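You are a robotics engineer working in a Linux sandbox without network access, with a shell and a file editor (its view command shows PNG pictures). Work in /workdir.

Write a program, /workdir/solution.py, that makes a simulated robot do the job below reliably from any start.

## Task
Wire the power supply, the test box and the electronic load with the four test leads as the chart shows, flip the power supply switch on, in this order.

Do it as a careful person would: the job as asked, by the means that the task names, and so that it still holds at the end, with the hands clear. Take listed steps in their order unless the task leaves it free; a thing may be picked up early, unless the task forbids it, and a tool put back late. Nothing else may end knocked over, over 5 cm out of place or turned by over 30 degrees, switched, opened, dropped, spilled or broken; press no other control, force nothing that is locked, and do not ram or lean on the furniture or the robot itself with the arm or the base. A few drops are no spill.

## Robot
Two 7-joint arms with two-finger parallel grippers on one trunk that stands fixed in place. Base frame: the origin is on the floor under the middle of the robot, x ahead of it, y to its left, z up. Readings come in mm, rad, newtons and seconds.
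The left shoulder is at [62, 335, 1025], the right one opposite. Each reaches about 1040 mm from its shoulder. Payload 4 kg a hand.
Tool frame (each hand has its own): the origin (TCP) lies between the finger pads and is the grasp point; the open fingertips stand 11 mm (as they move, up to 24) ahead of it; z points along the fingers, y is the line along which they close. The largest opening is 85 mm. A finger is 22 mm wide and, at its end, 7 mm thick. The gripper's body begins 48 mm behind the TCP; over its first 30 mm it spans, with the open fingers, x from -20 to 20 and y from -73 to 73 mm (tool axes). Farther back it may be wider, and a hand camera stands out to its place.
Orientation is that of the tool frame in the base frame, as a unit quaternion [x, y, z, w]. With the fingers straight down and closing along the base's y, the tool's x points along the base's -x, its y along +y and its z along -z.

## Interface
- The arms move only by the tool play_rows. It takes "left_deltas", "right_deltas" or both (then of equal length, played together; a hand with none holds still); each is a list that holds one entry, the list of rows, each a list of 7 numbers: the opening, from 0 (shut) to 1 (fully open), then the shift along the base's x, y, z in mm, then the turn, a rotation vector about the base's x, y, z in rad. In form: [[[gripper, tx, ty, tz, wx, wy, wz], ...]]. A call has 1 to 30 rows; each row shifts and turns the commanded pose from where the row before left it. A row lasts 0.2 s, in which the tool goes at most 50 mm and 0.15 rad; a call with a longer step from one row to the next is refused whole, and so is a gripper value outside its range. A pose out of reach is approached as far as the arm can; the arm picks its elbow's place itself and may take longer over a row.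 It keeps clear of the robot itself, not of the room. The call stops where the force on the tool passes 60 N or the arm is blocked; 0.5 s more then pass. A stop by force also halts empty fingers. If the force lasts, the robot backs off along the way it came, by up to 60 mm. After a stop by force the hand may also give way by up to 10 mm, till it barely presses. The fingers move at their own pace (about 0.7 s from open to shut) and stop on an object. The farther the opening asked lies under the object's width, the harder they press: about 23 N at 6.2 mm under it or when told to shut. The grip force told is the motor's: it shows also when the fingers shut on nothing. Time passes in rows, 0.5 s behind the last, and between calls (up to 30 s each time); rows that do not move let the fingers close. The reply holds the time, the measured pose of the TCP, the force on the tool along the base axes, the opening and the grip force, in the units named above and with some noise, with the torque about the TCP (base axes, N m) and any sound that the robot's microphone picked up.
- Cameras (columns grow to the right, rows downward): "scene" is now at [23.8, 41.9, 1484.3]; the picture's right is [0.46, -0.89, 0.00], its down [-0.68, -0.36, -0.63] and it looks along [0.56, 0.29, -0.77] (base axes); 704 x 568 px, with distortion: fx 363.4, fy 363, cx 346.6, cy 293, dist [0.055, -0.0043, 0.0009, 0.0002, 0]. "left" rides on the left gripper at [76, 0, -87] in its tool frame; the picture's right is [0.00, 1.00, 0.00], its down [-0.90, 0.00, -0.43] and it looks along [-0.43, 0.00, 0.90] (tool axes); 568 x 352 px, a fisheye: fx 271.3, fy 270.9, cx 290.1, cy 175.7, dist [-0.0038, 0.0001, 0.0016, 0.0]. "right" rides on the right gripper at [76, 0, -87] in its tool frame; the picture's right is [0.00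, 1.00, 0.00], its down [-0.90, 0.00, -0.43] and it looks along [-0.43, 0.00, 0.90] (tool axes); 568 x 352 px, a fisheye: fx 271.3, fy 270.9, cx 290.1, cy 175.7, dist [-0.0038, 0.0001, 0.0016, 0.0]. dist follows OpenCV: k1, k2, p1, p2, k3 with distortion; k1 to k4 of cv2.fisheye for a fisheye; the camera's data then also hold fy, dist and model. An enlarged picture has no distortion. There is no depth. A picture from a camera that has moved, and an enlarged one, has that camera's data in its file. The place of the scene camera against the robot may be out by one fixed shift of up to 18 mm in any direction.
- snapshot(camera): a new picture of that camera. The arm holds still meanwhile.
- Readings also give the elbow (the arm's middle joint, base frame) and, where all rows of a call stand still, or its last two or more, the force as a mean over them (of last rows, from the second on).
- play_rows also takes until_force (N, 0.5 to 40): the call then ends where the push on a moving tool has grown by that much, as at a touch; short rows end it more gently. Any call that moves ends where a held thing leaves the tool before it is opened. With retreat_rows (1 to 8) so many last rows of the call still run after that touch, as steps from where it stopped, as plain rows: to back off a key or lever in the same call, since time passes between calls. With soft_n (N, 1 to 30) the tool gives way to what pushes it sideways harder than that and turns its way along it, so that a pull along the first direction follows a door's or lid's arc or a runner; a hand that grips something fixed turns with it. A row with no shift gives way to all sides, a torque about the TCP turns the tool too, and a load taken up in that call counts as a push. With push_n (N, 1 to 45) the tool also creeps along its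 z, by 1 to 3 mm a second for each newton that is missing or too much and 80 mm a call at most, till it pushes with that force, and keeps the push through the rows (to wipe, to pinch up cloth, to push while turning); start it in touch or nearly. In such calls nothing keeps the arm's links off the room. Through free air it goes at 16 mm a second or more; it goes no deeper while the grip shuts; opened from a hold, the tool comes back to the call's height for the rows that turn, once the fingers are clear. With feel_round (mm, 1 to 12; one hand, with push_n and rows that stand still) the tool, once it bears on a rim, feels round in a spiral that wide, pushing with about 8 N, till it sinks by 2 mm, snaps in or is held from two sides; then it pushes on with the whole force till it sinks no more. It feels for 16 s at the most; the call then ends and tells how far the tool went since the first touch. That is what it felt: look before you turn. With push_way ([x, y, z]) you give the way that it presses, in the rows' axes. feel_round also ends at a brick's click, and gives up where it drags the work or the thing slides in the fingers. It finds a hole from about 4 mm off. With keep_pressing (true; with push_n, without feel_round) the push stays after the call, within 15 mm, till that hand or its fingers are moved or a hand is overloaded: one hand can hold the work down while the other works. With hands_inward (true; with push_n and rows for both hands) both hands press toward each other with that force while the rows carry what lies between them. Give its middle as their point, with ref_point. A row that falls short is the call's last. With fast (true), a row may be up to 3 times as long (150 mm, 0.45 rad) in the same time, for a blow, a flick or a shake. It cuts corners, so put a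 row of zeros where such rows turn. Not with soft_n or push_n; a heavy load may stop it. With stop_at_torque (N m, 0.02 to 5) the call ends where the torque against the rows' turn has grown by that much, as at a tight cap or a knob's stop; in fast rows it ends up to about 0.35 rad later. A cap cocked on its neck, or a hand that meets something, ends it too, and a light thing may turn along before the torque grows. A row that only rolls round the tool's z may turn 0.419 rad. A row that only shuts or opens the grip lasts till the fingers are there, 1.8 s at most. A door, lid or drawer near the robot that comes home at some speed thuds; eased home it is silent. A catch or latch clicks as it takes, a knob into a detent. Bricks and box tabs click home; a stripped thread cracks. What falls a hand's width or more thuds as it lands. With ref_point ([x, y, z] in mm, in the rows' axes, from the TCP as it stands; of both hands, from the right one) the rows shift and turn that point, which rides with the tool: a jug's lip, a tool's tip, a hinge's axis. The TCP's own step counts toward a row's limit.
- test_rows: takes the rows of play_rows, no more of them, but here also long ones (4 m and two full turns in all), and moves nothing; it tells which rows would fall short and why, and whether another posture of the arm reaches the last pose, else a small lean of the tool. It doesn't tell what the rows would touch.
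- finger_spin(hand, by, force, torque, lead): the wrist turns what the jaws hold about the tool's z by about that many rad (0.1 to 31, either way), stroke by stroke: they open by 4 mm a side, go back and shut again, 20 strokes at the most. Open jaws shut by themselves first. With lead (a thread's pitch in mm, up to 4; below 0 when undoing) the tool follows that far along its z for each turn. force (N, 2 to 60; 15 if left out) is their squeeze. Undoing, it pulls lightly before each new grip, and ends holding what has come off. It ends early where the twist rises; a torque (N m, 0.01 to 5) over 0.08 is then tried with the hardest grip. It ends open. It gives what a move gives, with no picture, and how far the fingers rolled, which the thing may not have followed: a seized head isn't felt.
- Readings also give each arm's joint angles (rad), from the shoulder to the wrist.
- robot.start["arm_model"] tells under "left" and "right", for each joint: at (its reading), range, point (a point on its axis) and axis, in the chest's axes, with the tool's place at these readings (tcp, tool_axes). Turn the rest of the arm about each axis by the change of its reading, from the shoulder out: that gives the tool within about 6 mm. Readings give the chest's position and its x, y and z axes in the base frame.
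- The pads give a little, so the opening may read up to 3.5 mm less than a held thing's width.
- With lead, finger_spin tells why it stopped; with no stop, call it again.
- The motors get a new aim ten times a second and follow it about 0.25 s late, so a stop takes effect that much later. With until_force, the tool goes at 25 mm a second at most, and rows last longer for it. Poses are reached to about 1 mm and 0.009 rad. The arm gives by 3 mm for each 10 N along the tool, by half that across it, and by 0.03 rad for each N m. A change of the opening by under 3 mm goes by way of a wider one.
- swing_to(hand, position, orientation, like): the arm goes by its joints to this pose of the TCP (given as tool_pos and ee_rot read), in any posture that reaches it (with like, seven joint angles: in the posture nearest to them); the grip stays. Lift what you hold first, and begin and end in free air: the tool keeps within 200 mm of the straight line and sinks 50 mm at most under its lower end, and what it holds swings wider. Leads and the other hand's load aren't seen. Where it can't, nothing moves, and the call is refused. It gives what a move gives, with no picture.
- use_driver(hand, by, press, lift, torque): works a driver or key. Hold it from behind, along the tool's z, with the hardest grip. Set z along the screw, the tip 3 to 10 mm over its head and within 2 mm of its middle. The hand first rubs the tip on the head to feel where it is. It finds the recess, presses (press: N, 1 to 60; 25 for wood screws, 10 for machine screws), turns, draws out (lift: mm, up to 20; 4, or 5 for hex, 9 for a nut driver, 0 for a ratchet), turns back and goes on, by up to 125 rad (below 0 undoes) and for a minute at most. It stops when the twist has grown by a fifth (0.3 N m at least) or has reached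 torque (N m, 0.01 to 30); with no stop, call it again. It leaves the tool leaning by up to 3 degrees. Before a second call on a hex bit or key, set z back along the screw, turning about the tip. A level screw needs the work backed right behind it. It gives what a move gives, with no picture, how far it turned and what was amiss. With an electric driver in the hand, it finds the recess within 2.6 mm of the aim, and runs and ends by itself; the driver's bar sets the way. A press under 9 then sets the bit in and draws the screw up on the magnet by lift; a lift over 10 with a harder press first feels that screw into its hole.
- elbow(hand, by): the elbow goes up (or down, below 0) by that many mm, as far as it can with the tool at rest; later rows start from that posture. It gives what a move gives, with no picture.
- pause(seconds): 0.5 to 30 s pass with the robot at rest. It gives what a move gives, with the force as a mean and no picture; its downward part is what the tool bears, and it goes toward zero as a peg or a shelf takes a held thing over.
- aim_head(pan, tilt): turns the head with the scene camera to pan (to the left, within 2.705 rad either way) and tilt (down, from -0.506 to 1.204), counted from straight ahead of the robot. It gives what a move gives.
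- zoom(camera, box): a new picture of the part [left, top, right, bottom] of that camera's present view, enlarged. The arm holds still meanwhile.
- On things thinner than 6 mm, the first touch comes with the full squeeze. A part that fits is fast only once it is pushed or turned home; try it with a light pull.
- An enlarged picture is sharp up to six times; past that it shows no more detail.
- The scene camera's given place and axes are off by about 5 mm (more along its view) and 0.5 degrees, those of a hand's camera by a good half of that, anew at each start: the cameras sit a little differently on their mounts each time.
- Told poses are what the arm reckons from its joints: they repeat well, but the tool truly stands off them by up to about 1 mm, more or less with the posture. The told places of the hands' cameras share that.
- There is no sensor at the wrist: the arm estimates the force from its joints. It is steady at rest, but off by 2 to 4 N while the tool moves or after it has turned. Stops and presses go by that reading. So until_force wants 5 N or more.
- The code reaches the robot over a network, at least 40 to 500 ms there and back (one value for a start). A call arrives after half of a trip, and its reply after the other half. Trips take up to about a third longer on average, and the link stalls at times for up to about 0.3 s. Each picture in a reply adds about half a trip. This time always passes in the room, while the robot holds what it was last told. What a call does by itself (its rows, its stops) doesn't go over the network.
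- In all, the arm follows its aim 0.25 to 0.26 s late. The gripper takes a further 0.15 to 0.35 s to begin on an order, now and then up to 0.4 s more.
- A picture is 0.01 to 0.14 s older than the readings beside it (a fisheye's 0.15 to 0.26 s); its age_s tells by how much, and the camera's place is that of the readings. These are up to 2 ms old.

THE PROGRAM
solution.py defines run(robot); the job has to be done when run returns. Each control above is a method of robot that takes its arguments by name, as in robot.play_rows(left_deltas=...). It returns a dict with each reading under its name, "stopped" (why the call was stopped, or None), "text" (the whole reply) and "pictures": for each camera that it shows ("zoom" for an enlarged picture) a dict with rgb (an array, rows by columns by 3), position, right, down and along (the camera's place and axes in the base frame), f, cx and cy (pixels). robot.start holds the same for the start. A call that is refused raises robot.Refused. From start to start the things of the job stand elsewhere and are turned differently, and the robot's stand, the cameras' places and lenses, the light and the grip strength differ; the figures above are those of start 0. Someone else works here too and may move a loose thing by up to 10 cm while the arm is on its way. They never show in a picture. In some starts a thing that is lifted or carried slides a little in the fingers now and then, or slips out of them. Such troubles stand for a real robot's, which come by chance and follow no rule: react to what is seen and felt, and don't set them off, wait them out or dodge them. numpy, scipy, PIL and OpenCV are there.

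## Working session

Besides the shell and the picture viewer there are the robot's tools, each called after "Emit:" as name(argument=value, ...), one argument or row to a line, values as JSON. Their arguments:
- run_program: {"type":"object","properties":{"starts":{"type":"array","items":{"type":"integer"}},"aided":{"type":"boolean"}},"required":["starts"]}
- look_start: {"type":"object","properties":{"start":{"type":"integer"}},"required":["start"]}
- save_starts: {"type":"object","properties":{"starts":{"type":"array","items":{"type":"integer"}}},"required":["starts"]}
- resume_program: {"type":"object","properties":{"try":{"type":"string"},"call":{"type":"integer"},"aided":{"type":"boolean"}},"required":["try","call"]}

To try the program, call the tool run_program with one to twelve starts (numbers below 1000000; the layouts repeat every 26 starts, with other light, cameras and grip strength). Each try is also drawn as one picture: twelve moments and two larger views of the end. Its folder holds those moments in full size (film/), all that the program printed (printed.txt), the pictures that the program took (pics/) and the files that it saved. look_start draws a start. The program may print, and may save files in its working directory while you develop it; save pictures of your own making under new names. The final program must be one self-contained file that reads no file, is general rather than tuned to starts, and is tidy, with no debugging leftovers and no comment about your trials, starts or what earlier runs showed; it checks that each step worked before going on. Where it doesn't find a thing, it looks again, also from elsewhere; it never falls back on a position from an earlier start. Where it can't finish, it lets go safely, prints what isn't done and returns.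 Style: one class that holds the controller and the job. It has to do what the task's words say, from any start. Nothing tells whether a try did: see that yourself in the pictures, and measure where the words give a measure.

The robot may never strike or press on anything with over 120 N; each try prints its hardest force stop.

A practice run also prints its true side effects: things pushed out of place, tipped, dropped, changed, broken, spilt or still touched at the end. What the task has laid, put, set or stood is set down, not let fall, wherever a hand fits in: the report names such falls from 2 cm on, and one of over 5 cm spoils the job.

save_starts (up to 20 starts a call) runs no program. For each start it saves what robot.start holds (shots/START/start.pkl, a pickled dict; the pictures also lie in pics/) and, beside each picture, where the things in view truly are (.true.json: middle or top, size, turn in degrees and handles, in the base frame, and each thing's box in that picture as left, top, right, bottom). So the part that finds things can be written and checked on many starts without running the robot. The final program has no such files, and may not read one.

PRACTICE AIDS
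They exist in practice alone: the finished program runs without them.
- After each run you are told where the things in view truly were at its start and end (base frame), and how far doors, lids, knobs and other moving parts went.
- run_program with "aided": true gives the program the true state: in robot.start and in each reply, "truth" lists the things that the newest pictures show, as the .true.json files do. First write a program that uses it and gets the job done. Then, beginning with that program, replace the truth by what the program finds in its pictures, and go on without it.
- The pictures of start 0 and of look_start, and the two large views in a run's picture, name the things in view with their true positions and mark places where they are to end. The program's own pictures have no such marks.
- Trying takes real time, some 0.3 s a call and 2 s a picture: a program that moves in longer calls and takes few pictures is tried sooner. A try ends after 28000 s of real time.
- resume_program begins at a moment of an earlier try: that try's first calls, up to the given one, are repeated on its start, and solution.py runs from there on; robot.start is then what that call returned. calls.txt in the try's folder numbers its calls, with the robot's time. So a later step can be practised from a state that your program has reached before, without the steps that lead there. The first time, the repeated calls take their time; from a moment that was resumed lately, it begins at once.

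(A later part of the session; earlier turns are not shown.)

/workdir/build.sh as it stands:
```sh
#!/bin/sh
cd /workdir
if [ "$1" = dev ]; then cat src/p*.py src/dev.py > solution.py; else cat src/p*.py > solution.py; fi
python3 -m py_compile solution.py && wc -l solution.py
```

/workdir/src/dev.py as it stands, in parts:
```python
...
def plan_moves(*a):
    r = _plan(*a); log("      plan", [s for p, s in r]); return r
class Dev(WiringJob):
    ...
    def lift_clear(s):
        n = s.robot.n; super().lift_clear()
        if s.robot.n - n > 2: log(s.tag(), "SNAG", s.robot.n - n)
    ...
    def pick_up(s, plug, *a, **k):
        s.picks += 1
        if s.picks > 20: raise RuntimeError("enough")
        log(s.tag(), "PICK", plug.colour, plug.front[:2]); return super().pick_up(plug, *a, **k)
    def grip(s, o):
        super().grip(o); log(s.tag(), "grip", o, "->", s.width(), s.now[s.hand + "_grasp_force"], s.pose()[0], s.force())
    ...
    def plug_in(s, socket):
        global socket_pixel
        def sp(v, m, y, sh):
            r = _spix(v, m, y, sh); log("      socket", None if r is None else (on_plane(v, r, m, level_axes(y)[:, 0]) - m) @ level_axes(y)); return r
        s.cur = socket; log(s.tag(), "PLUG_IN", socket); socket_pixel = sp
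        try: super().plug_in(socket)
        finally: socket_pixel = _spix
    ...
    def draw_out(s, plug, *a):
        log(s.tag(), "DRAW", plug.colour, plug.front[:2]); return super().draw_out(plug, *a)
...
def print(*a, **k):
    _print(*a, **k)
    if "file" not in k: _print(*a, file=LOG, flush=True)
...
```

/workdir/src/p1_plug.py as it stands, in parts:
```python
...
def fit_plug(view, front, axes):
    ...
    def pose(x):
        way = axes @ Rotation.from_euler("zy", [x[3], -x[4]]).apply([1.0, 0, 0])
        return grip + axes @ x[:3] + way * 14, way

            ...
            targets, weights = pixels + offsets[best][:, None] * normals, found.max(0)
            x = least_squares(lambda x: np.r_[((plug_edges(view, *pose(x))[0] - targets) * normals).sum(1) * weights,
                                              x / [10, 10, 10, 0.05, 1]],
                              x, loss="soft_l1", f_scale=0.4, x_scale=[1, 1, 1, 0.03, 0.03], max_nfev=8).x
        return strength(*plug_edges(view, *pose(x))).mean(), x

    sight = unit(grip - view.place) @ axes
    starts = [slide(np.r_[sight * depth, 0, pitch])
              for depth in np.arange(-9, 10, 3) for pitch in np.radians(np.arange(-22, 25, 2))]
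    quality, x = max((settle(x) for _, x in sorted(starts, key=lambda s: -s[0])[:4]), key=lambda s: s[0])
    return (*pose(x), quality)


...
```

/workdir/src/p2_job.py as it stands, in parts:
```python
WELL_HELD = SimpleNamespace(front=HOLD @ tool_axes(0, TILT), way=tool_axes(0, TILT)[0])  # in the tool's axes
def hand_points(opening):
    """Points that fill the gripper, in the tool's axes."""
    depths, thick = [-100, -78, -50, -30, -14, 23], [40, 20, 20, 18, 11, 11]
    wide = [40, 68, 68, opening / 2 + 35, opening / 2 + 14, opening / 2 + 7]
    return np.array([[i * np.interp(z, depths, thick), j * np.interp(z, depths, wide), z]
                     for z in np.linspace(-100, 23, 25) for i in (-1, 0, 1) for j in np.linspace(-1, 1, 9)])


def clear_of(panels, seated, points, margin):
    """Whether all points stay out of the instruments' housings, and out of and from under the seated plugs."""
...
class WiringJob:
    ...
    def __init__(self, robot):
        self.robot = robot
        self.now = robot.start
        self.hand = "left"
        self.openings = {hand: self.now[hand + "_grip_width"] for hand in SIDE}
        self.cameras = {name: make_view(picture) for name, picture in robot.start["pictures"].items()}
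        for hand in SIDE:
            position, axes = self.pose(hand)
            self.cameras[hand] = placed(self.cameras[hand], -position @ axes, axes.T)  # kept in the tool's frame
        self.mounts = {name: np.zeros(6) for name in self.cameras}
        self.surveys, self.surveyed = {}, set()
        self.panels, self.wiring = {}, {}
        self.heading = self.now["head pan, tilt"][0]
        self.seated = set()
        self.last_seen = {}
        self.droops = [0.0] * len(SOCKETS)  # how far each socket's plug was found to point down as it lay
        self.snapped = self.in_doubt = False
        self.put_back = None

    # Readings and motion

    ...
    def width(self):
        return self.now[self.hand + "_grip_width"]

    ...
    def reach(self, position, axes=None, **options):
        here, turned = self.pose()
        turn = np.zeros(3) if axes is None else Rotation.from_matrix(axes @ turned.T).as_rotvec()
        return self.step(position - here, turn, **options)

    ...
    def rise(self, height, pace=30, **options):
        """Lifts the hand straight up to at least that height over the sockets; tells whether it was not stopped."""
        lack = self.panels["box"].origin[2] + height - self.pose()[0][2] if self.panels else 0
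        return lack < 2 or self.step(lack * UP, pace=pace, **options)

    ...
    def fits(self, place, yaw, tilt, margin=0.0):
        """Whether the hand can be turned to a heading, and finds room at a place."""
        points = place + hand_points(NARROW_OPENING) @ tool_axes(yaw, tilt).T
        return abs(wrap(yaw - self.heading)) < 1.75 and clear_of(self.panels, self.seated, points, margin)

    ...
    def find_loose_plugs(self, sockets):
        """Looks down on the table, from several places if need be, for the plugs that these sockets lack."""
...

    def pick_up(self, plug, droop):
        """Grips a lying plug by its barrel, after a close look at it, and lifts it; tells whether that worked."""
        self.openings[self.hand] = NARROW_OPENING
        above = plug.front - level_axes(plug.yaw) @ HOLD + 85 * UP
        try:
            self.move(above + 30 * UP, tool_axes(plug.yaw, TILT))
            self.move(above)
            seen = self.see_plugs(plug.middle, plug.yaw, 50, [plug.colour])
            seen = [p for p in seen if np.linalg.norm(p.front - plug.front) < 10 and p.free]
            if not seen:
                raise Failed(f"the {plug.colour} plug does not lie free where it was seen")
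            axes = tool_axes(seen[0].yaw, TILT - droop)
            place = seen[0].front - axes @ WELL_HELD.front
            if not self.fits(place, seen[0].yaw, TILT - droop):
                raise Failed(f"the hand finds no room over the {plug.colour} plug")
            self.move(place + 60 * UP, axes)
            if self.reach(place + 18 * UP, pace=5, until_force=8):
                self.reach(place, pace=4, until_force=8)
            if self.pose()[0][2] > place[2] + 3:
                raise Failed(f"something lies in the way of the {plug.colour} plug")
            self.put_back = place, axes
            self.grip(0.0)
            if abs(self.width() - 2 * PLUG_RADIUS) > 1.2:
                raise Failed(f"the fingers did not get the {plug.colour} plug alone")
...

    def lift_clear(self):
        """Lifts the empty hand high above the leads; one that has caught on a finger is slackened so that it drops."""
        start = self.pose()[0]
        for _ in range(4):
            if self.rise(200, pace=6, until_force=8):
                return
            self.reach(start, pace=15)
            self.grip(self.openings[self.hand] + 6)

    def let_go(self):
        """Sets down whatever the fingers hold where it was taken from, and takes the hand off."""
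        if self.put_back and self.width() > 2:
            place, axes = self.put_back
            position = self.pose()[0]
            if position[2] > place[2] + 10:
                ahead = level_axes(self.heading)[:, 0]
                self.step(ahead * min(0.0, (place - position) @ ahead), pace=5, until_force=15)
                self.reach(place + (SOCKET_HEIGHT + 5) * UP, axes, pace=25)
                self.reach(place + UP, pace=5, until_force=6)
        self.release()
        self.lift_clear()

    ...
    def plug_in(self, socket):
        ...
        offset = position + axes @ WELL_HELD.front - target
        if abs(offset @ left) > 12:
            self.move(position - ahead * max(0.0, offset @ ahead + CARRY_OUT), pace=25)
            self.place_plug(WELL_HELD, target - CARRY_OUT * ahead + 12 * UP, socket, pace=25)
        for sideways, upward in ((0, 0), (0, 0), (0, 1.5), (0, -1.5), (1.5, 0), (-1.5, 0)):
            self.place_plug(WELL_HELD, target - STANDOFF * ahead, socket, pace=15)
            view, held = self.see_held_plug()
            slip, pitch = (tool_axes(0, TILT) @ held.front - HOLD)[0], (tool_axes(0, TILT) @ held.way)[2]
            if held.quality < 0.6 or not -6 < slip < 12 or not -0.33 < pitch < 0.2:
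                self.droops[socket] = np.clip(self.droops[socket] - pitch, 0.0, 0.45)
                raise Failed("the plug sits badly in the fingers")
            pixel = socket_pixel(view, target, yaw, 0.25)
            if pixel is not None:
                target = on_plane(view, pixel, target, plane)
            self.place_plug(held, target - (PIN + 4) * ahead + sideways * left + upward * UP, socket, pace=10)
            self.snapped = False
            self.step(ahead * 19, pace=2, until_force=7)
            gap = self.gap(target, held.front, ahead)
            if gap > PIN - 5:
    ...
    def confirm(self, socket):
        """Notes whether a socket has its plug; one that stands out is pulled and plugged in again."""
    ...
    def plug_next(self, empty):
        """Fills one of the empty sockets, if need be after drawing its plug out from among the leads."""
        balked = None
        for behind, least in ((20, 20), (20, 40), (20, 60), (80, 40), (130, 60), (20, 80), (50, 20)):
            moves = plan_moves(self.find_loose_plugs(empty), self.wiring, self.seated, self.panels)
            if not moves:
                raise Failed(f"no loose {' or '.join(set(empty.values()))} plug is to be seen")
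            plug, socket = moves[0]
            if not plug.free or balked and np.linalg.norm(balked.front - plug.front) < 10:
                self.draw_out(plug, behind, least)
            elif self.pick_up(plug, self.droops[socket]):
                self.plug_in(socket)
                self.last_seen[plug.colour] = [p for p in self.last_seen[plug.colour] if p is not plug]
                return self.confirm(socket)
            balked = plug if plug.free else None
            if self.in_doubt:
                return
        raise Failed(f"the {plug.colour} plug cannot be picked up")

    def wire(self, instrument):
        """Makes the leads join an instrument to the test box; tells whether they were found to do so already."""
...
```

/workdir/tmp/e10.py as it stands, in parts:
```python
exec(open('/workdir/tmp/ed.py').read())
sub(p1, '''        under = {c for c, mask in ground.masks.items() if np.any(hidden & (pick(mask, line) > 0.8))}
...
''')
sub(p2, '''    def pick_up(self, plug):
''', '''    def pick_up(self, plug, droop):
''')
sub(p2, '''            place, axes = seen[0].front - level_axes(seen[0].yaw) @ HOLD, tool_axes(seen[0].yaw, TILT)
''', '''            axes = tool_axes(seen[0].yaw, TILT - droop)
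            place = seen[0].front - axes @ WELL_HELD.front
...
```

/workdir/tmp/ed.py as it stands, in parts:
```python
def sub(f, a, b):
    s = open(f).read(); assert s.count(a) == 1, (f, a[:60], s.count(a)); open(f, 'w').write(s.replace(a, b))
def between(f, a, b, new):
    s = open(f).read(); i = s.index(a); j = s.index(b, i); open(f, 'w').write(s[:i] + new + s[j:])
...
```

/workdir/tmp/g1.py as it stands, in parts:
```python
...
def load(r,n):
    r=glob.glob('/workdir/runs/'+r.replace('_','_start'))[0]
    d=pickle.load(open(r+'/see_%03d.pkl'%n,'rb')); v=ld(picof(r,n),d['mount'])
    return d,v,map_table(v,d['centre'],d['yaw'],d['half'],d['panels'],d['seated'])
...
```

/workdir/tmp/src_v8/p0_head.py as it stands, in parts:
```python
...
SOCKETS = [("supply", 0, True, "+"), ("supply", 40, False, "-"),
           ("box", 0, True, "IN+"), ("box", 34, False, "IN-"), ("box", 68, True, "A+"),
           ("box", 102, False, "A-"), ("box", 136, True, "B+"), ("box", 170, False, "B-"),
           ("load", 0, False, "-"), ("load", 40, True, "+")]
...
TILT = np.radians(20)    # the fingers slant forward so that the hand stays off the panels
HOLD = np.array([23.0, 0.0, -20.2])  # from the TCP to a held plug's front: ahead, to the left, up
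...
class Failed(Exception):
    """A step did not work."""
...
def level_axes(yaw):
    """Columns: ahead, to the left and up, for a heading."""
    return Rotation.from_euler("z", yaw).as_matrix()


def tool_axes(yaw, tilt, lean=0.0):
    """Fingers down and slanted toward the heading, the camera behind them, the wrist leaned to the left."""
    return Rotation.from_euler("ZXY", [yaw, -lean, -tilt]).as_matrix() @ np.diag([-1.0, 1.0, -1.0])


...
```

Emit:
resume_program(
  try="033_start150",
  call=272,
)

```text
start 150: the program ran to its end; ended at 518 s after 37 calls; force stops 0; side effects: none; picture: runs/034_start150/film.png
truly, at the start (base frame, mm): black test lead middle [514.0, 214.0, 744.0]; black plug middle [618.0, 241.0, 746.0], turned -92.0 degrees; black plug middle [618.0, 181.0, 746.0], turned -90.0 degrees; red test lead middle [526.0, 145.0, 744.0]; red plug middle [638.0, 129.0, 746.0], turned -112.0 degrees; red plug middle [605.0, 75.0, 746.0], turned -115.0 degrees; blue test lead middle [469.0, -115.0, 743.0]; blue plug middle [558.0, -56.0, 746.0], turned -74.0 degrees; blue plug middle [579.0, -114.0, 746.0], turned -74.0 degrees; yellow test lead middle [440.0, -260.0, 743.0]; yellow plug middle [525.0, -187.0, 746.0], turned -65.0 degrees; yellow plug middle [545.0, -246.0, 746.0], turned -65.0 degrees; power supply switch middle [690.0, 227.0, 782.0], turned to -12.0 degrees (shut -12.0, open 12.0); new tip middle [535.0, 355.0, 783.0], turned -90.0 degrees; burnt tip middle [615.0, 355.0, 783.0], turned -90.0 degrees; tip stand middle [575.0, 355.0, 751.0], turned 0.0 degrees
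truly, at the end (base frame, mm): black test lead middle [580.0, 76.0, 768.0]; black plug middle [688.0, 152.0, 782.0], turned -84.0 degrees; black plug middle [668.0, 26.0, 782.0], turned -90.0 degrees; red test lead middle [554.0, 44.0, 757.0]; red plug middle [585.0, 91.0, 750.0], turned 169.0 degrees; red plug middle [669.0, 60.0, 782.0], turned 90.0 degrees; blue test lead middle [469.0, -115.0, 743.0]; blue plug middle [558.0, -56.0, 746.0], turned -74.0 degrees; blue plug middle [579.0, -114.0, 746.0], turned -74.0 degrees; yellow test lead middle [440.0, -260.0, 743.0]; yellow plug middle [525.0, -187.0, 746.0], turned -65.0 degrees; yellow plug middle [545.0, -246.0, 746.0], turned -65.0 degrees; power supply switch middle [690.0, 227.0, 782.0], turned to -12.0 degrees (shut -12.0, open 12.0); test box middle [755.0, -25.0, 801.0], turned -90.0 degrees; power supply middle [766.0, 185.0, 792.0], turned -85.0 degrees; electronic load middle [750.0, -222.0, 792.0], turned -90.0 degrees
truly, parts that move: power supply switch turns from -12 (shut) to 12 (open) degrees: -12 at the start, -12 to -12 on the way, -12 at the end
release None [542.8, 19.1, 814.7] [5.9, 3.3, -4.8] 14.0
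up stopped in row 9 (left hand): the force  [548.6, 24.5, 845.5] [4.8, 3.5, -1.3] 13.6
lower None [545.8, 22.2, 797.3] [0.7, 1.0, 1.2] 14.0
shut None [545.8, 22.4, 797.0] [0.9, 2.0, 0.8] 2.1
up stopped in row 16 (left hand): the force [550.9, 25.7, 868.1] [2.6, 1.1, -3.6] 2.1
lower None [549.1, 24.4, 808.5] [1.8, 1.0, -1.5] 2.1
turn None [548.8, 24.7, 808.1] [-2.5, 1.3, -1.3] 2.1
up stopped in row 15 (left hand): the force [555.0, 28.8, 873.0] [5.4, 1.7, -2.7] 2.1
lower None [552.6, 26.9, 813.9] [-0.1, -1.6, 1.8] 2.1
turn back None [553.1, 27.5, 813.9] [4.4, -0.4, 2.7] 14.0
```

```bash
cd /workdir && ./build.sh dev; ls runs/034_start150 runs/034_start150/pics | head -40
```

```text
1485 solution.py
runs/034_start150:
all.png
calls.txt
film
film.png
pics
printed.txt
solution.py

runs/034_start150/pics:
319_left.json
319_left.png
320_zoom.json
320_zoom.png
323_left.json
323_left.png
324_zoom.json
324_zoom.png
328_left.json
328_left.png
329_zoom.json
329_zoom.png
333_left.json
333_left.png
334_zoom.json
334_zoom.png
339_left.json
339_left.png
340_zoom.json
340_zoom.png
344_left.json
344_left.png
345_zoom.json
345_zoom.png
349_left.json
349_left.png
350_zoom.json
350_zoom.png
354_left.json
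354_left.png
```

View /workdir/runs/034_start150/all.png

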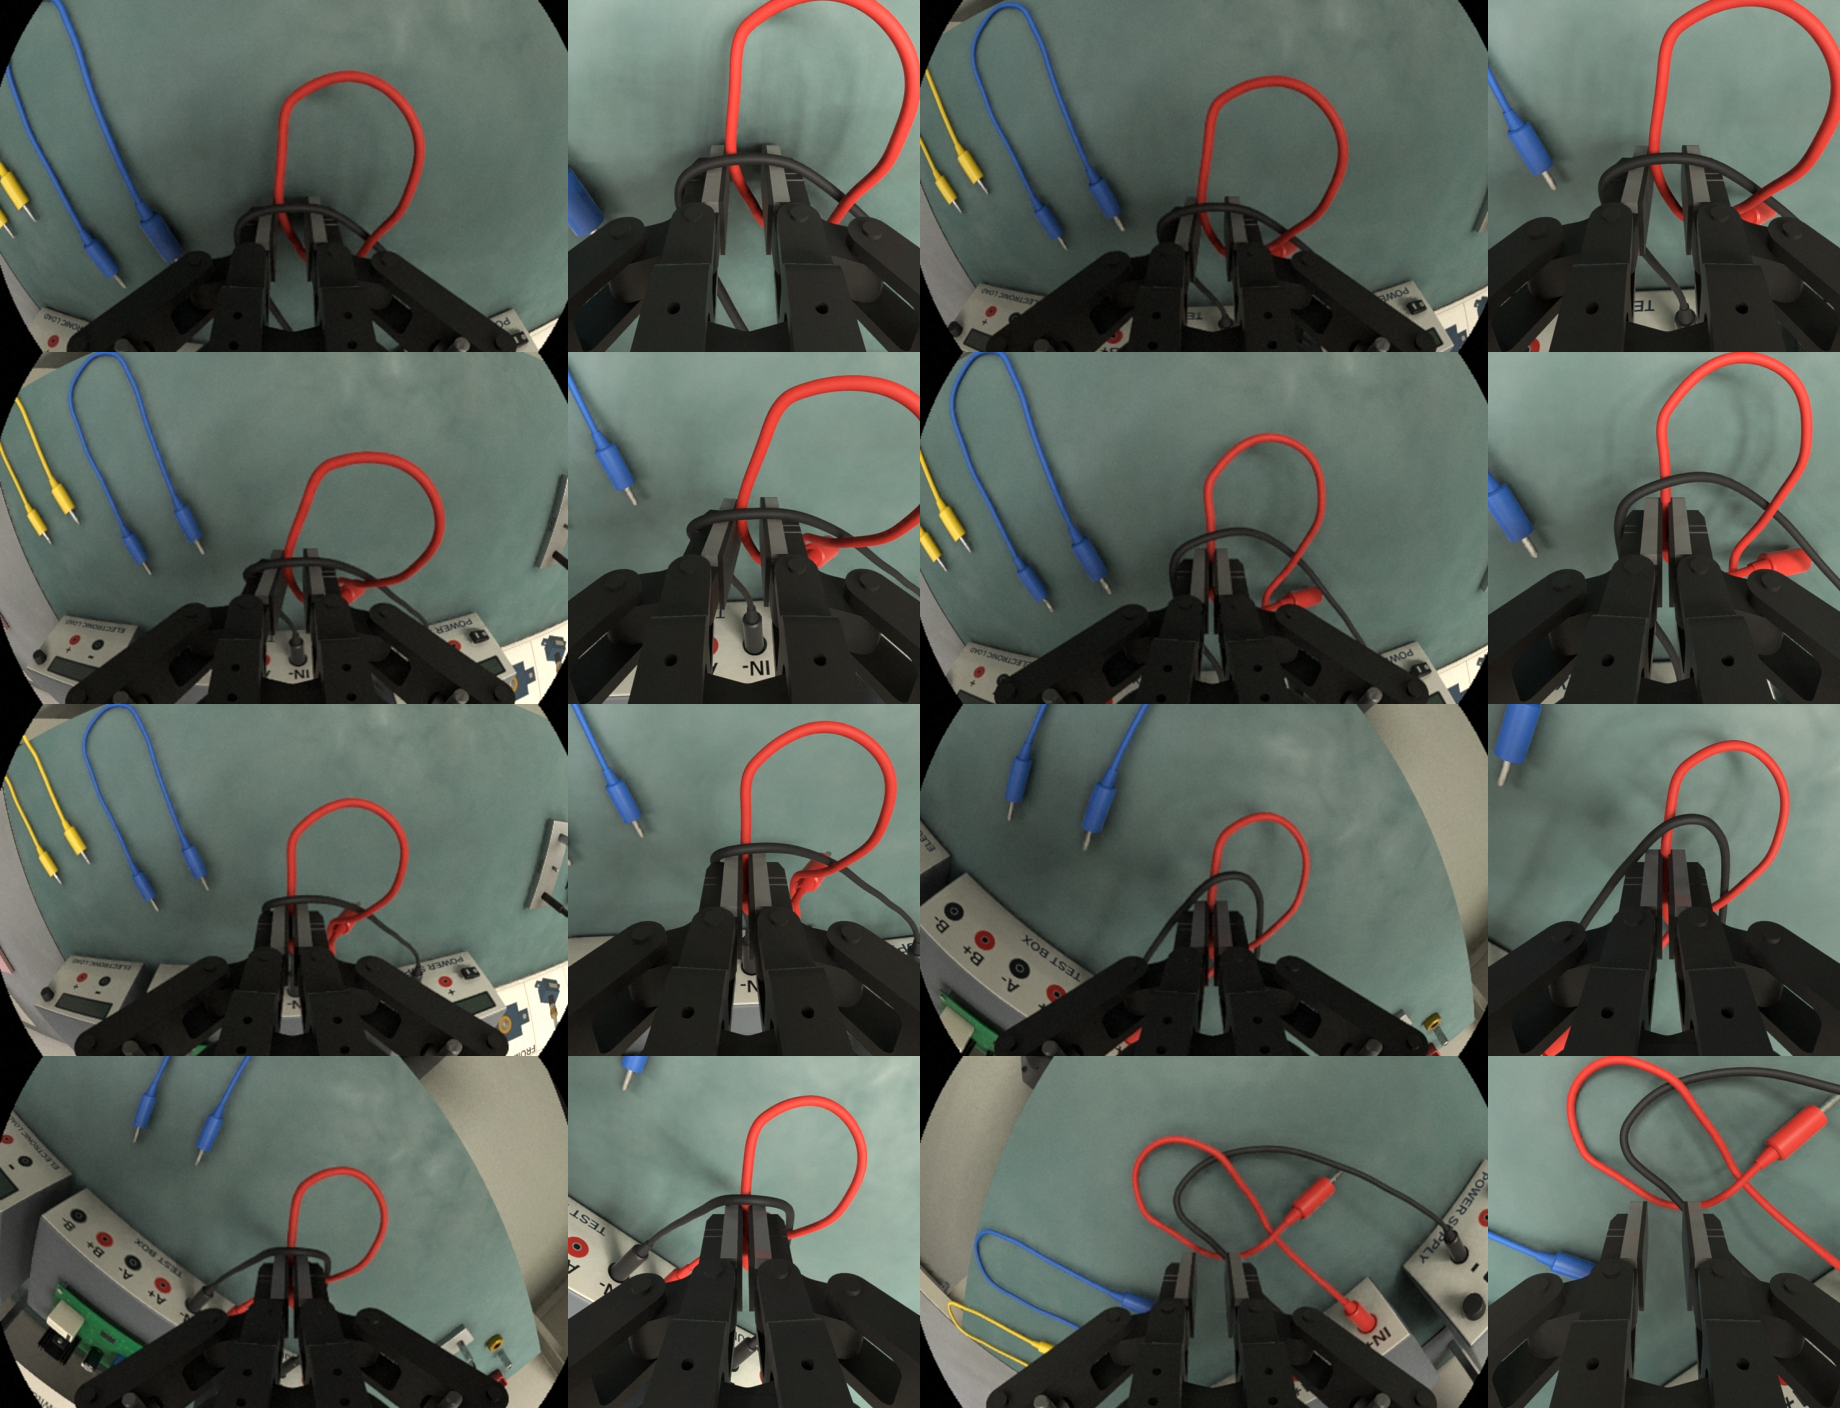

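```bash
cd /workdir && cat tmp/held.py; cat tmp/t.py; ls runs/*/held_*.pkl | wc -l; nproc; python3 - <<'EOF'
import pickle
s=pickle.load(open('/workdir/shots/0/start.pkl','rb')); print(s['arm_model']['left']['range'])
EOF
grep "^\(20[0-9]\|16[0-9]\) " runs/032_start150/joints.txt | head -4; grep -A12 "^17[6-9] " runs/032_start124/joints.txt | head -12
```

```text
exec(open('/workdir/tmp/t.py').read())
ims=[]; runs=sys.argv[1].split(','); thr=float(sys.argv[2]) if len(sys.argv)>2 else 0.7
E=[]
for r in sum([sorted(glob.glob('runs/'+x+'*')) for x in runs],[]):
    for f in sorted(glob.glob(r+'/held_*.pkl')):
        d=pickle.load(open(f,'rb')); n=int(f[-7:-4]); v=ld(picof(r,n),d['mount']); pos,ax=d['pos'],d['axes']
        N=tool_axes(0,TILT); t=time.time()
        fr,w,q=fit_plug(v,pos+ax@(HOLD@N),ax@N.T); dt=time.time()-t
        T=[x for x in d['truth'] if x['name'].endswith(' plug')]; e=np.zeros(3); ep=0
        if T:
            def front(x):
                a=np.radians(x['yaw']+90); p=np.radians(x['tilt']-90); return np.array(x['centre'])+11*np.array([np.cos(a)*np.cos(p),np.sin(a)*np.cos(p),np.sin(p)])
            x=min(T,key=lambda x:np.linalg.norm(front(x)-fr)); e=fr-front(x); e[2]-=d['panels']['box'].origin[2]-782; ep=np.degrees(np.arcsin(w[2]))-(x['tilt']-90)
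        E.append([*e,ep])
        if q<thr or np.abs(e).max()>1.8:
            print(r[5:],n,'q %.2f'%q,'slip',(fr-pos)@ax@N.T-HOLD,'pitch %.1f'%np.degrees(np.arcsin(w[2])),'err',e,'%.1f'%ep,'%.1fs'%dt)
            im=v.rgb.copy()
            for p in plug_edges(v,fr,w)[0]: cv2.circle(im,tuple(int(round(k*16)) for k in p),16,(0,255,0),-1,shift=4)
            ims.append(cv2.resize(im[30:380,150:420],None,fx=1.2,fy=1.2))
E=np.array(E); print(len(E),'mean',E.mean(0),'std',E.std(0))
if ims: save('tmp/a.png',grid(ims[:15],5))
import sys, glob, json, pickle, time, os
import numpy as np, cv2
from types import SimpleNamespace
np.set_printoptions(precision=2, suppress=True, linewidth=170)
src = ''.join(open(f).read() for f in sorted(glob.glob('/workdir/src/p*.py')))
exec(compile(src, 'core', 'exec'))
def mkview(p, mount=np.zeros(6)):
    u, _, vt = np.linalg.svd(np.array([p['right'], p['down'], p['along']], float).T); R = u @ vt
    return SimpleNamespace(rgb=np.asarray(p['rgb'], np.float32), place=np.array(p['position'], float) + R @ mount[:3], axes=R @ Rotation.from_rotvec(mount[3:]).as_matrix(),
        focal=np.array([p['f'], p.get('fy', p['f'])]), centre=np.array([p['cx'], p['cy']]), model=p.get('model'), dist=np.array(p.get('dist', []), float))
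def ld(f, mount=np.zeros(6)):
    if f.endswith('.pkl'): return mkview(list(pickle.load(open(f, 'rb'))['pictures'].values())[0], mount)
    p = json.load(open(f[:-4] + '.json')); p['rgb'] = cv2.imread(f[:-4] + '.png')[..., ::-1].copy(); return mkview(p, mount)
def save(f, rgb): cv2.imwrite(f, np.ascontiguousarray(np.nan_to_num(rgb)[..., ::-1]).clip(0, 255).astype(np.uint8))
def grid(ims, cols):
    h = max(i.shape[0] for i in ims); w = max(i.shape[1] for i in ims)
    ims = [cv2.copyMakeBorder(np.nan_to_num(i).astype(np.float32), 0, h - i.shape[0], 0, w - i.shape[1], 0) for i in ims]
    while len(ims) % cols: ims.append(np.zeros_like(ims[0]))
    return np.vstack([np.hstack(ims[i:i + cols]) for i in range(0, len(ims), cols)])
def picof(run, n):
    calls=[int(l.split()[0]) for l in open(run+'/calls.txt') if l.split()[-1] in ('zoom','snapshot')]
    files=sorted(f for f in glob.glob(run+'/pics/*.png') if not os.path.basename(f).startswith('000_'))
    return files[len(files)-len(calls)+calls.index(n)]
def ground_map(view, centre, yaw, half, step):
    ahead, left = np.meshgrid(*(np.arange(-h, h + step / 2, step) for h in half), indexing="ij")
    points = centre + np.stack([ahead, left, 0 * ahead], -1) @ level_axes(yaw).T
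    return points, project(view, points)
904
2
[[-3.05433, 3.05433], [-2.19911, 2.19911], [-3.05433, 3.05433], [0.03491, 2.53073], [-3.05433, 3.05433], [-2.04204, 2.04204], [-3.05433, 3.05433]]
160 [-0.12, 0.9, -0.73, 1.66, -1.96, -0.73, -1.32] [633.6, 188.1, 803.2] [-1.3, 0.33, -1.31, 1.76, 0.33, 1.3, 3.06] [387.9, -427.0, 1034.9]
162 [-0.11, 0.84, -0.71, 1.78, -1.92, -0.69, -1.41] [602.3, 188.8, 803.0] [-1.3, 0.33, -1.31, 1.76, 0.33, 1.3, 3.06] [387.8, -427.0, 1034.9]
163 [0.29, 0.95, -0.59, 1.38, -2.19, -1.1, -1.99] [600.5, 89.3, 814.1] [-1.3, 0.33, -1.31, 1.76, 0.33, 1.3, 3.06] [387.8, -427.1, 1035.0]
164 [0.3, 1.01, -0.55, 1.4, -2.14, -1.03, -2.05] [600.8, 89.3, 768.8] [-1.3, 0.33, -1.31, 1.76, 0.33, 1.3, 3.06] [387.9, -426.9, 1035.0]
177 [0.13, 0.82, -0.37, 1.88, -1.28, -0.52, -2.15] [649.3, 187.7, 794.9] [-1.27, 0.32, -1.28, 1.76, 0.32, 1.3, 3.06] [389.2, -421.2, 1034.4]
178 [0.13, 0.83, -0.35, 1.84, -1.32, -0.5, -2.08] [664.5, 189.6, 796.0] [-1.27, 0.32, -1.28, 1.76, 0.32, 1.3, 3.06] [389.3, -421.2, 1034.4]
179 [0.13, 0.83, -0.35, 1.83, -1.34, -0.49, -2.07] [664.5, 189.5, 796.1] [-1.27, 0.32, -1.28, 1.76, 0.32, 1.3, 3.06] [389.1, -421.2, 1034.5]
180 [0.13, 0.83, -0.35, 1.83, -1.35, -0.49, -2.06] [664.7, 189.5, 796.2] [-1.27, 0.32, -1.28, 1.76, 0.32, 1.3, 3.06] [389.0, -421.2, 1034.5]
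181 [0.13, 0.83, -0.35, 1.82, -1.36, -0.48, -2.04] [667.0, 189.7, 796.2] [-1.27, 0.32, -1.28, 1.76, 0.32, 1.3, 3.06] [389.0, -421.2, 1034.5]
182 [0.12, 0.83, -0.34, 1.82, -1.36, -0.48, -2.03] [668.4, 189.9, 796.2] [-1.27, 0.32, -1.28, 1.76, 0.32, 1.3, 3.06] [389.0, -421.2, 1034.5]
183 [0.12, 0.83, -0.34, 1.81, -1.38, -0.48, -2.02] [669.3, 190.0, 796.4] [-1.27, 0.32, -1.28, 1.76, 0.32, 1.3, 3.06] [389.0, -421.2, 1034.5]
184 [0.12, 0.83, -0.34, 1.81, -1.38, -0.48, -2.01] [669.3, 190.0, 796.4] [-1.27, 0.32, -1.28, 1.76, 0.32, 1.3, 3.06] [388.9, -421.2, 1034.5]
185 [0.12, 0.83, -0.34, 1.82, -1.35, -0.48, -2.05] [669.2, 190.1, 796.2] [-1.27, 0.32, -1.28, 1.76, 0.32, 1.3, 3.06] [389.4, -421.3, 1034.3]
186 [0.12, 0.83, -0.34, 1.82, -1.35, -0.48, -2.05] [669.2, 190.1, 796.2] [-1.27, 0.32, -1.28, 1.76, 0.32, 1.3, 3.06] [389.2, -421.2, 1034.4]
187 [0.13, 0.71, -0.36, 1.9, -1.47, -0.48, -1.97] [639.8, 189.0, 838.6] [-1.27, 0.32, -1.28, 1.76, 0.32, 1.3, 3.06] [389.2, -421.2, 1034.4]
188 [0.12, 0.68, -0.37, 1.89, -1.54, -0.48, -1.9] [640.0, 189.2, 851.7] [-1.27, 0.32, -1.28, 1.76, 0.32, 1.3, 3.06] [389.2, -421.2, 1034.4]
```

```bash
cd /workdir && sed -i 's/np.radians(np.arange(-22, 25, 2))/np.radians(np.arange(-34, 25, 2))/' src/p1_plug.py && sed -i "s/a=np.radians(x\['yaw'\]+90); p=/a=np.radians(x['yaw']+90); a+=np.pi*(np.cos(a)*w[0]+np.sin(a)*w[1]<0); p=/" tmp/held.py && python3 tmp/held.py 032_start150,032_start124,032_start176,032_start156026,032_start113 0.68
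```

```text
032_start150 161 q 0.65 slip [-1.05  0.88 -0.44] pitch -21.1 err [ 3.31  0.43 -1.26] 0.9 0.6s
032_start150 196 q 0.63 slip [-4.78  0.97 -1.49] pitch -31.2 err [ 0.14 -0.06 -2.54] -5.2 0.6s
032_start150 231 q 0.64 slip [-1.67  1.01 -2.45] pitch -31.0 err [ 3.88  0.93 -3.54] -3.0 0.6s
032_start150 266 q 0.63 slip [-3.1   1.03 -0.48] pitch -30.6 err [ 2.89  0.06 -3.19] -3.6 0.6s
032_start150 301 q 0.65 slip [-2.25  0.78 -0.81] pitch -30.7 err [ 4.31  0.85 -2.95] -1.7 0.6s
032_start150 336 q 0.64 slip [-1.43  0.84 -1.12] pitch -30.8 err [ 4.4   0.63 -2.22] -0.8 0.6s
032_start150 371 q 0.61 slip [ 2.29  0.8  -3.11] pitch -30.6 err [ 9.05  1.61 -5.44] -0.6 0.6s
032_start124 176 q 0.65 slip [-1.21 -0.1  -0.69] pitch -16.6 err [ 0.63  0.92 -0.18] 0.4 0.6s
032_start124 270 q 0.74 slip [ 1.   -1.24 -0.74] pitch 0.7 err [ 0.29 -2.04  0.63] 0.7 0.6s
032_start124 318 q 0.72 slip [-0.91 -0.89 -0.2 ] pitch 0.1 err [-0.95 -1.86  0.02] 0.1 0.6s
032_start124 348 q 0.71 slip [ 0.26 -1.28 -0.43] pitch 0.4 err [ 0.3  -1.91  0.43] 0.4 0.6s
032_start176 45 q 0.67 slip [ 0.92  0.18 -0.7 ] pitch -0.0 err [ 0.37  1.33 -0.69] -0.0 0.6s
032_start176 152 q 0.67 slip [-0.78  0.41 -0.75] pitch -17.8 err [ 1.09  0.44 -0.91] 0.2 0.5s
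032_start156026 47 q 0.73 slip [ 0.16  1.66 -0.44] pitch 0.7 err [-3.62  2.61  0.94] 0.7 0.6s
032_start156026 78 q 0.69 slip [ 2.29  1.75 -1.1 ] pitch -1.5 err [-3.08  1.68 -1.01] 0.5 0.6s
032_start156026 108 q 0.68 slip [-0.15  2.02  0.14] pitch 0.4 err [-4.34  2.12  0.33] 0.4 0.5s
032_start156026 139 q 0.72 slip [ 1.43  2.35 -0.68] pitch 0.4 err [-2.88  2.04 -0.68] 0.4 0.6s
032_start156026 200 q 0.69 slip [ 1.16  1.23 -0.02] pitch 0.0 err [-2.75  1.99  0.33] 0.0 0.5s
032_start156026 231 q 0.74 slip [-0.76  1.5   0.53] pitch 0.3 err [-3.68  1.67  0.82] 0.3 0.5s
032_start156026 263 q 0.72 slip [-0.39  1.28  0.37] pitch 0.1 err [-4.12  1.26  0.58] 0.1 0.5s
032_start156026 321 q 0.70 slip [-0.22  1.42 -0.53] pitch -17.1 err [-3.69  4.18 -0.11] -0.1 0.5s
032_start113 227 q 0.67 slip [-0.93  0.36 -0.76] pitch -15.2 err [ 0.67  1.54 -0.37] -0.2 0.6s
032_start113 369 q 0.67 slip [0.79 0.04 0.08] pitch 0.4 err [ 0.44 -1.09 -0.43] 0.4 0.6s
42 mean [ 0.07  0.43 -0.51 -0.19] std [2.51 1.29 1.31 1.15]
```

View /workdir/tmp/a.png

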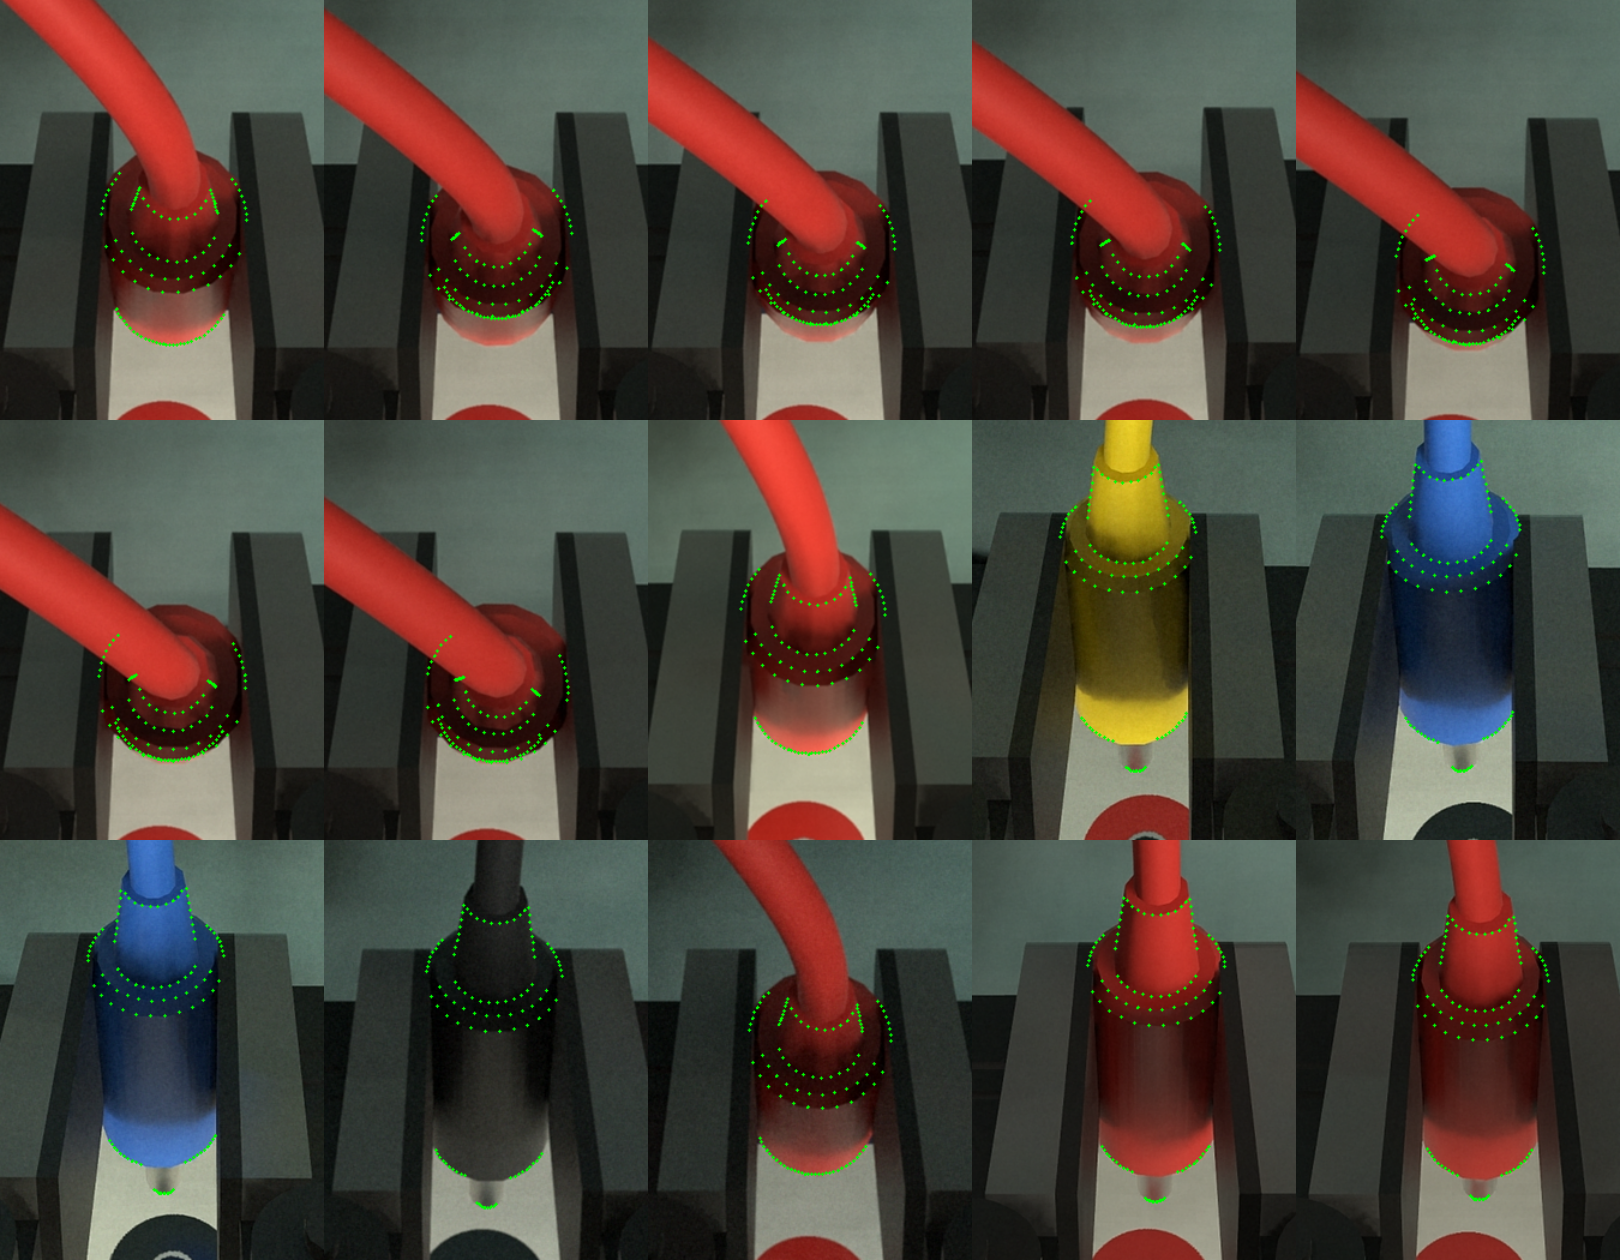

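```bash
cd /workdir && sed -i 's/np.radians(np.arange(-34, 25, 2))/np.radians(np.arange(-22, 25, 2))/' src/p1_plug.py && cat > tmp/e11.py <<'EOF'
exec(open('/workdir/tmp/ed.py').read())
sub(p2, '''        self.droops = [0.0] * len(SOCKETS)  # how far each socket's plug was found to point down as it lay
''', '')
sub(p2, 'def pick_up(self, plug, droop):', 'def pick_up(self, plug):')
sub(p2, '''            axes = tool_axes(seen[0].yaw, TILT - droop)
            place = seen[0].front - axes @ WELL_HELD.front
            if not self.fits(place, seen[0].yaw, TILT - droop):
                raise Failed(f"the hand finds no room over the {plug.colour} plug")
''', '''            place, axes = seen[0].front - level_axes(seen[0].yaw) @ HOLD, tool_axes(seen[0].yaw, TILT)
''')
sub(p2, '''                self.droops[socket] = np.clip(self.droops[socket] - pitch, 0.0, 0.45)
''', '')
sub(p2, 'not -0.33 < pitch < 0.2', 'not -0.4 < pitch < 0.2')
sub(p2, '''        self.put_back = None

    # Readings''', '''        self.put_back = self.tried = None

    # Readings''')
between(p2, '''        balked = None
        for behind''', '''        raise Failed(f"the {plug.colour} plug cannot be picked up")''', '''        for behind, least in ((20, 20), (20, 40), (20, 60), (80, 40), (130, 60), (20, 80), (50, 20)):
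            moves = plan_moves(self.find_loose_plugs(empty), self.wiring, self.seated, self.panels)
            if not moves:
                raise Failed(f"no loose {' or '.join(set(empty.values()))} plug is to be seen")
            plug, socket = moves[0]
            tried_in_vain = self.tried and np.linalg.norm(self.tried.front - plug.front) < 10
            self.tried = plug if plug.free else None
            if tried_in_vain or not plug.free:
                self.draw_out(plug, behind, least)
            elif self.pick_up(plug):
                self.plug_in(socket)
                self.tried = None
                self.last_seen[plug.colour] = [p for p in self.last_seen[plug.colour] if p is not plug]
                return self.confirm(socket)
            if self.in_doubt:
                return
''')
between(p2, '''    def lift_clear(self):''', '''    def let_go(self):''', '''    def lift_clear(self):
        """Lifts the empty hand high; a lead that is taut round the fingers is slackened toward the panels first."""
        low, axes = self.pose()
        for _ in range(5):
            if self.rise(200, pace=6, until_force=8):
                return
            nearer = low + 20 * level_axes(self.heading)[:, 0]
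            if clear_of(self.panels, self.seated, nearer + hand_points(self.width()) @ axes.T, 5):
                low = nearer
            self.reach(low, pace=6, until_force=12)
            self.grip(self.openings[self.hand] + 4)

''')
EOF
python3 tmp/e11.py && sed -i 's/^RESUME = .*/RESUME = []/' src/dev.py && ./build.sh dev && diff <(cat tmp/src_v8/p*.py) <(cat src/p*.py)
```

```text
1484 solution.py
473c473,474
<         under = {c for c, mask in ground.masks.items() if np.any(hidden & (pick(mask, line) > 0.8))}
---
>         bare = {c: np.r_[np.any(hidden & (pick(mask, line) > 0.8), 0), True].argmax()
>                 for c, mask in ground.masks.items()}  # how far the cable runs before it passes under each lead
478c479
<                                      yaw=ground.yaw + turn, cable=cable, clutter=clutter, under=under, ground=ground,
---
>                                      yaw=ground.yaw + turn, cable=cable, clutter=clutter, bare=bare, ground=ground,
646a648,650
>     def bare(colour, other):
>         return min(plug.bare[other] for plug in plugs if plug.colour == colour)
> 
660,661c664,665
<         above = set().union(*(p.under for p in plugs if p.colour == plug.colour))
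<         dragged = any(loose[s].colour in above for s in loose if s not in done)
---
>         waiting = {loose[s].colour for s in loose if s not in done}
>         dragged = any(bare(plug.colour, other) < bare(other, plug.colour) for other in waiting)
692c696
<         self.put_back = None
---
>         self.put_back = self.tried = None
1044,1046c1048,1050
<         """Lifts the empty hand high above the leads; one that has caught on a finger is slackened so that it drops."""
<         start = self.pose()[0]
<         for _ in range(4):
---
>         """Lifts the empty hand high; a lead that is taut round the fingers is slackened toward the panels first."""
>         low, axes = self.pose()
>         for _ in range(5):
1049,1050c1053,1057
<             self.reach(start, pace=15)
<             self.grip(self.openings[self.hand] + 6)
---
>             nearer = low + 20 * level_axes(self.heading)[:, 0]
>             if clear_of(self.panels, self.seated, nearer + hand_points(self.width()) @ axes.T, 5):
>                 low = nearer
>             self.reach(low, pace=6, until_force=12)
>             self.grip(self.openings[self.hand] + 4)
1111c1118
<             if held.quality < 0.6 or not -6 < slip < 12 or not -0.33 < pitch < 0.2:
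---
>             if held.quality < 0.6 or not -6 < slip < 12 or not -0.4 < pitch < 0.2:
1194d1200
<         balked = None
1200c1206,1208
<             if not plug.free or balked and np.linalg.norm(balked.front - plug.front) < 10:
---
>             tried_in_vain = self.tried and np.linalg.norm(self.tried.front - plug.front) < 10
>             self.tried = plug if plug.free else None
>             if tried_in_vain or not plug.free:
1203a1212
>                 self.tried = None
1206d1214
<             balked = plug if plug.free else None
```

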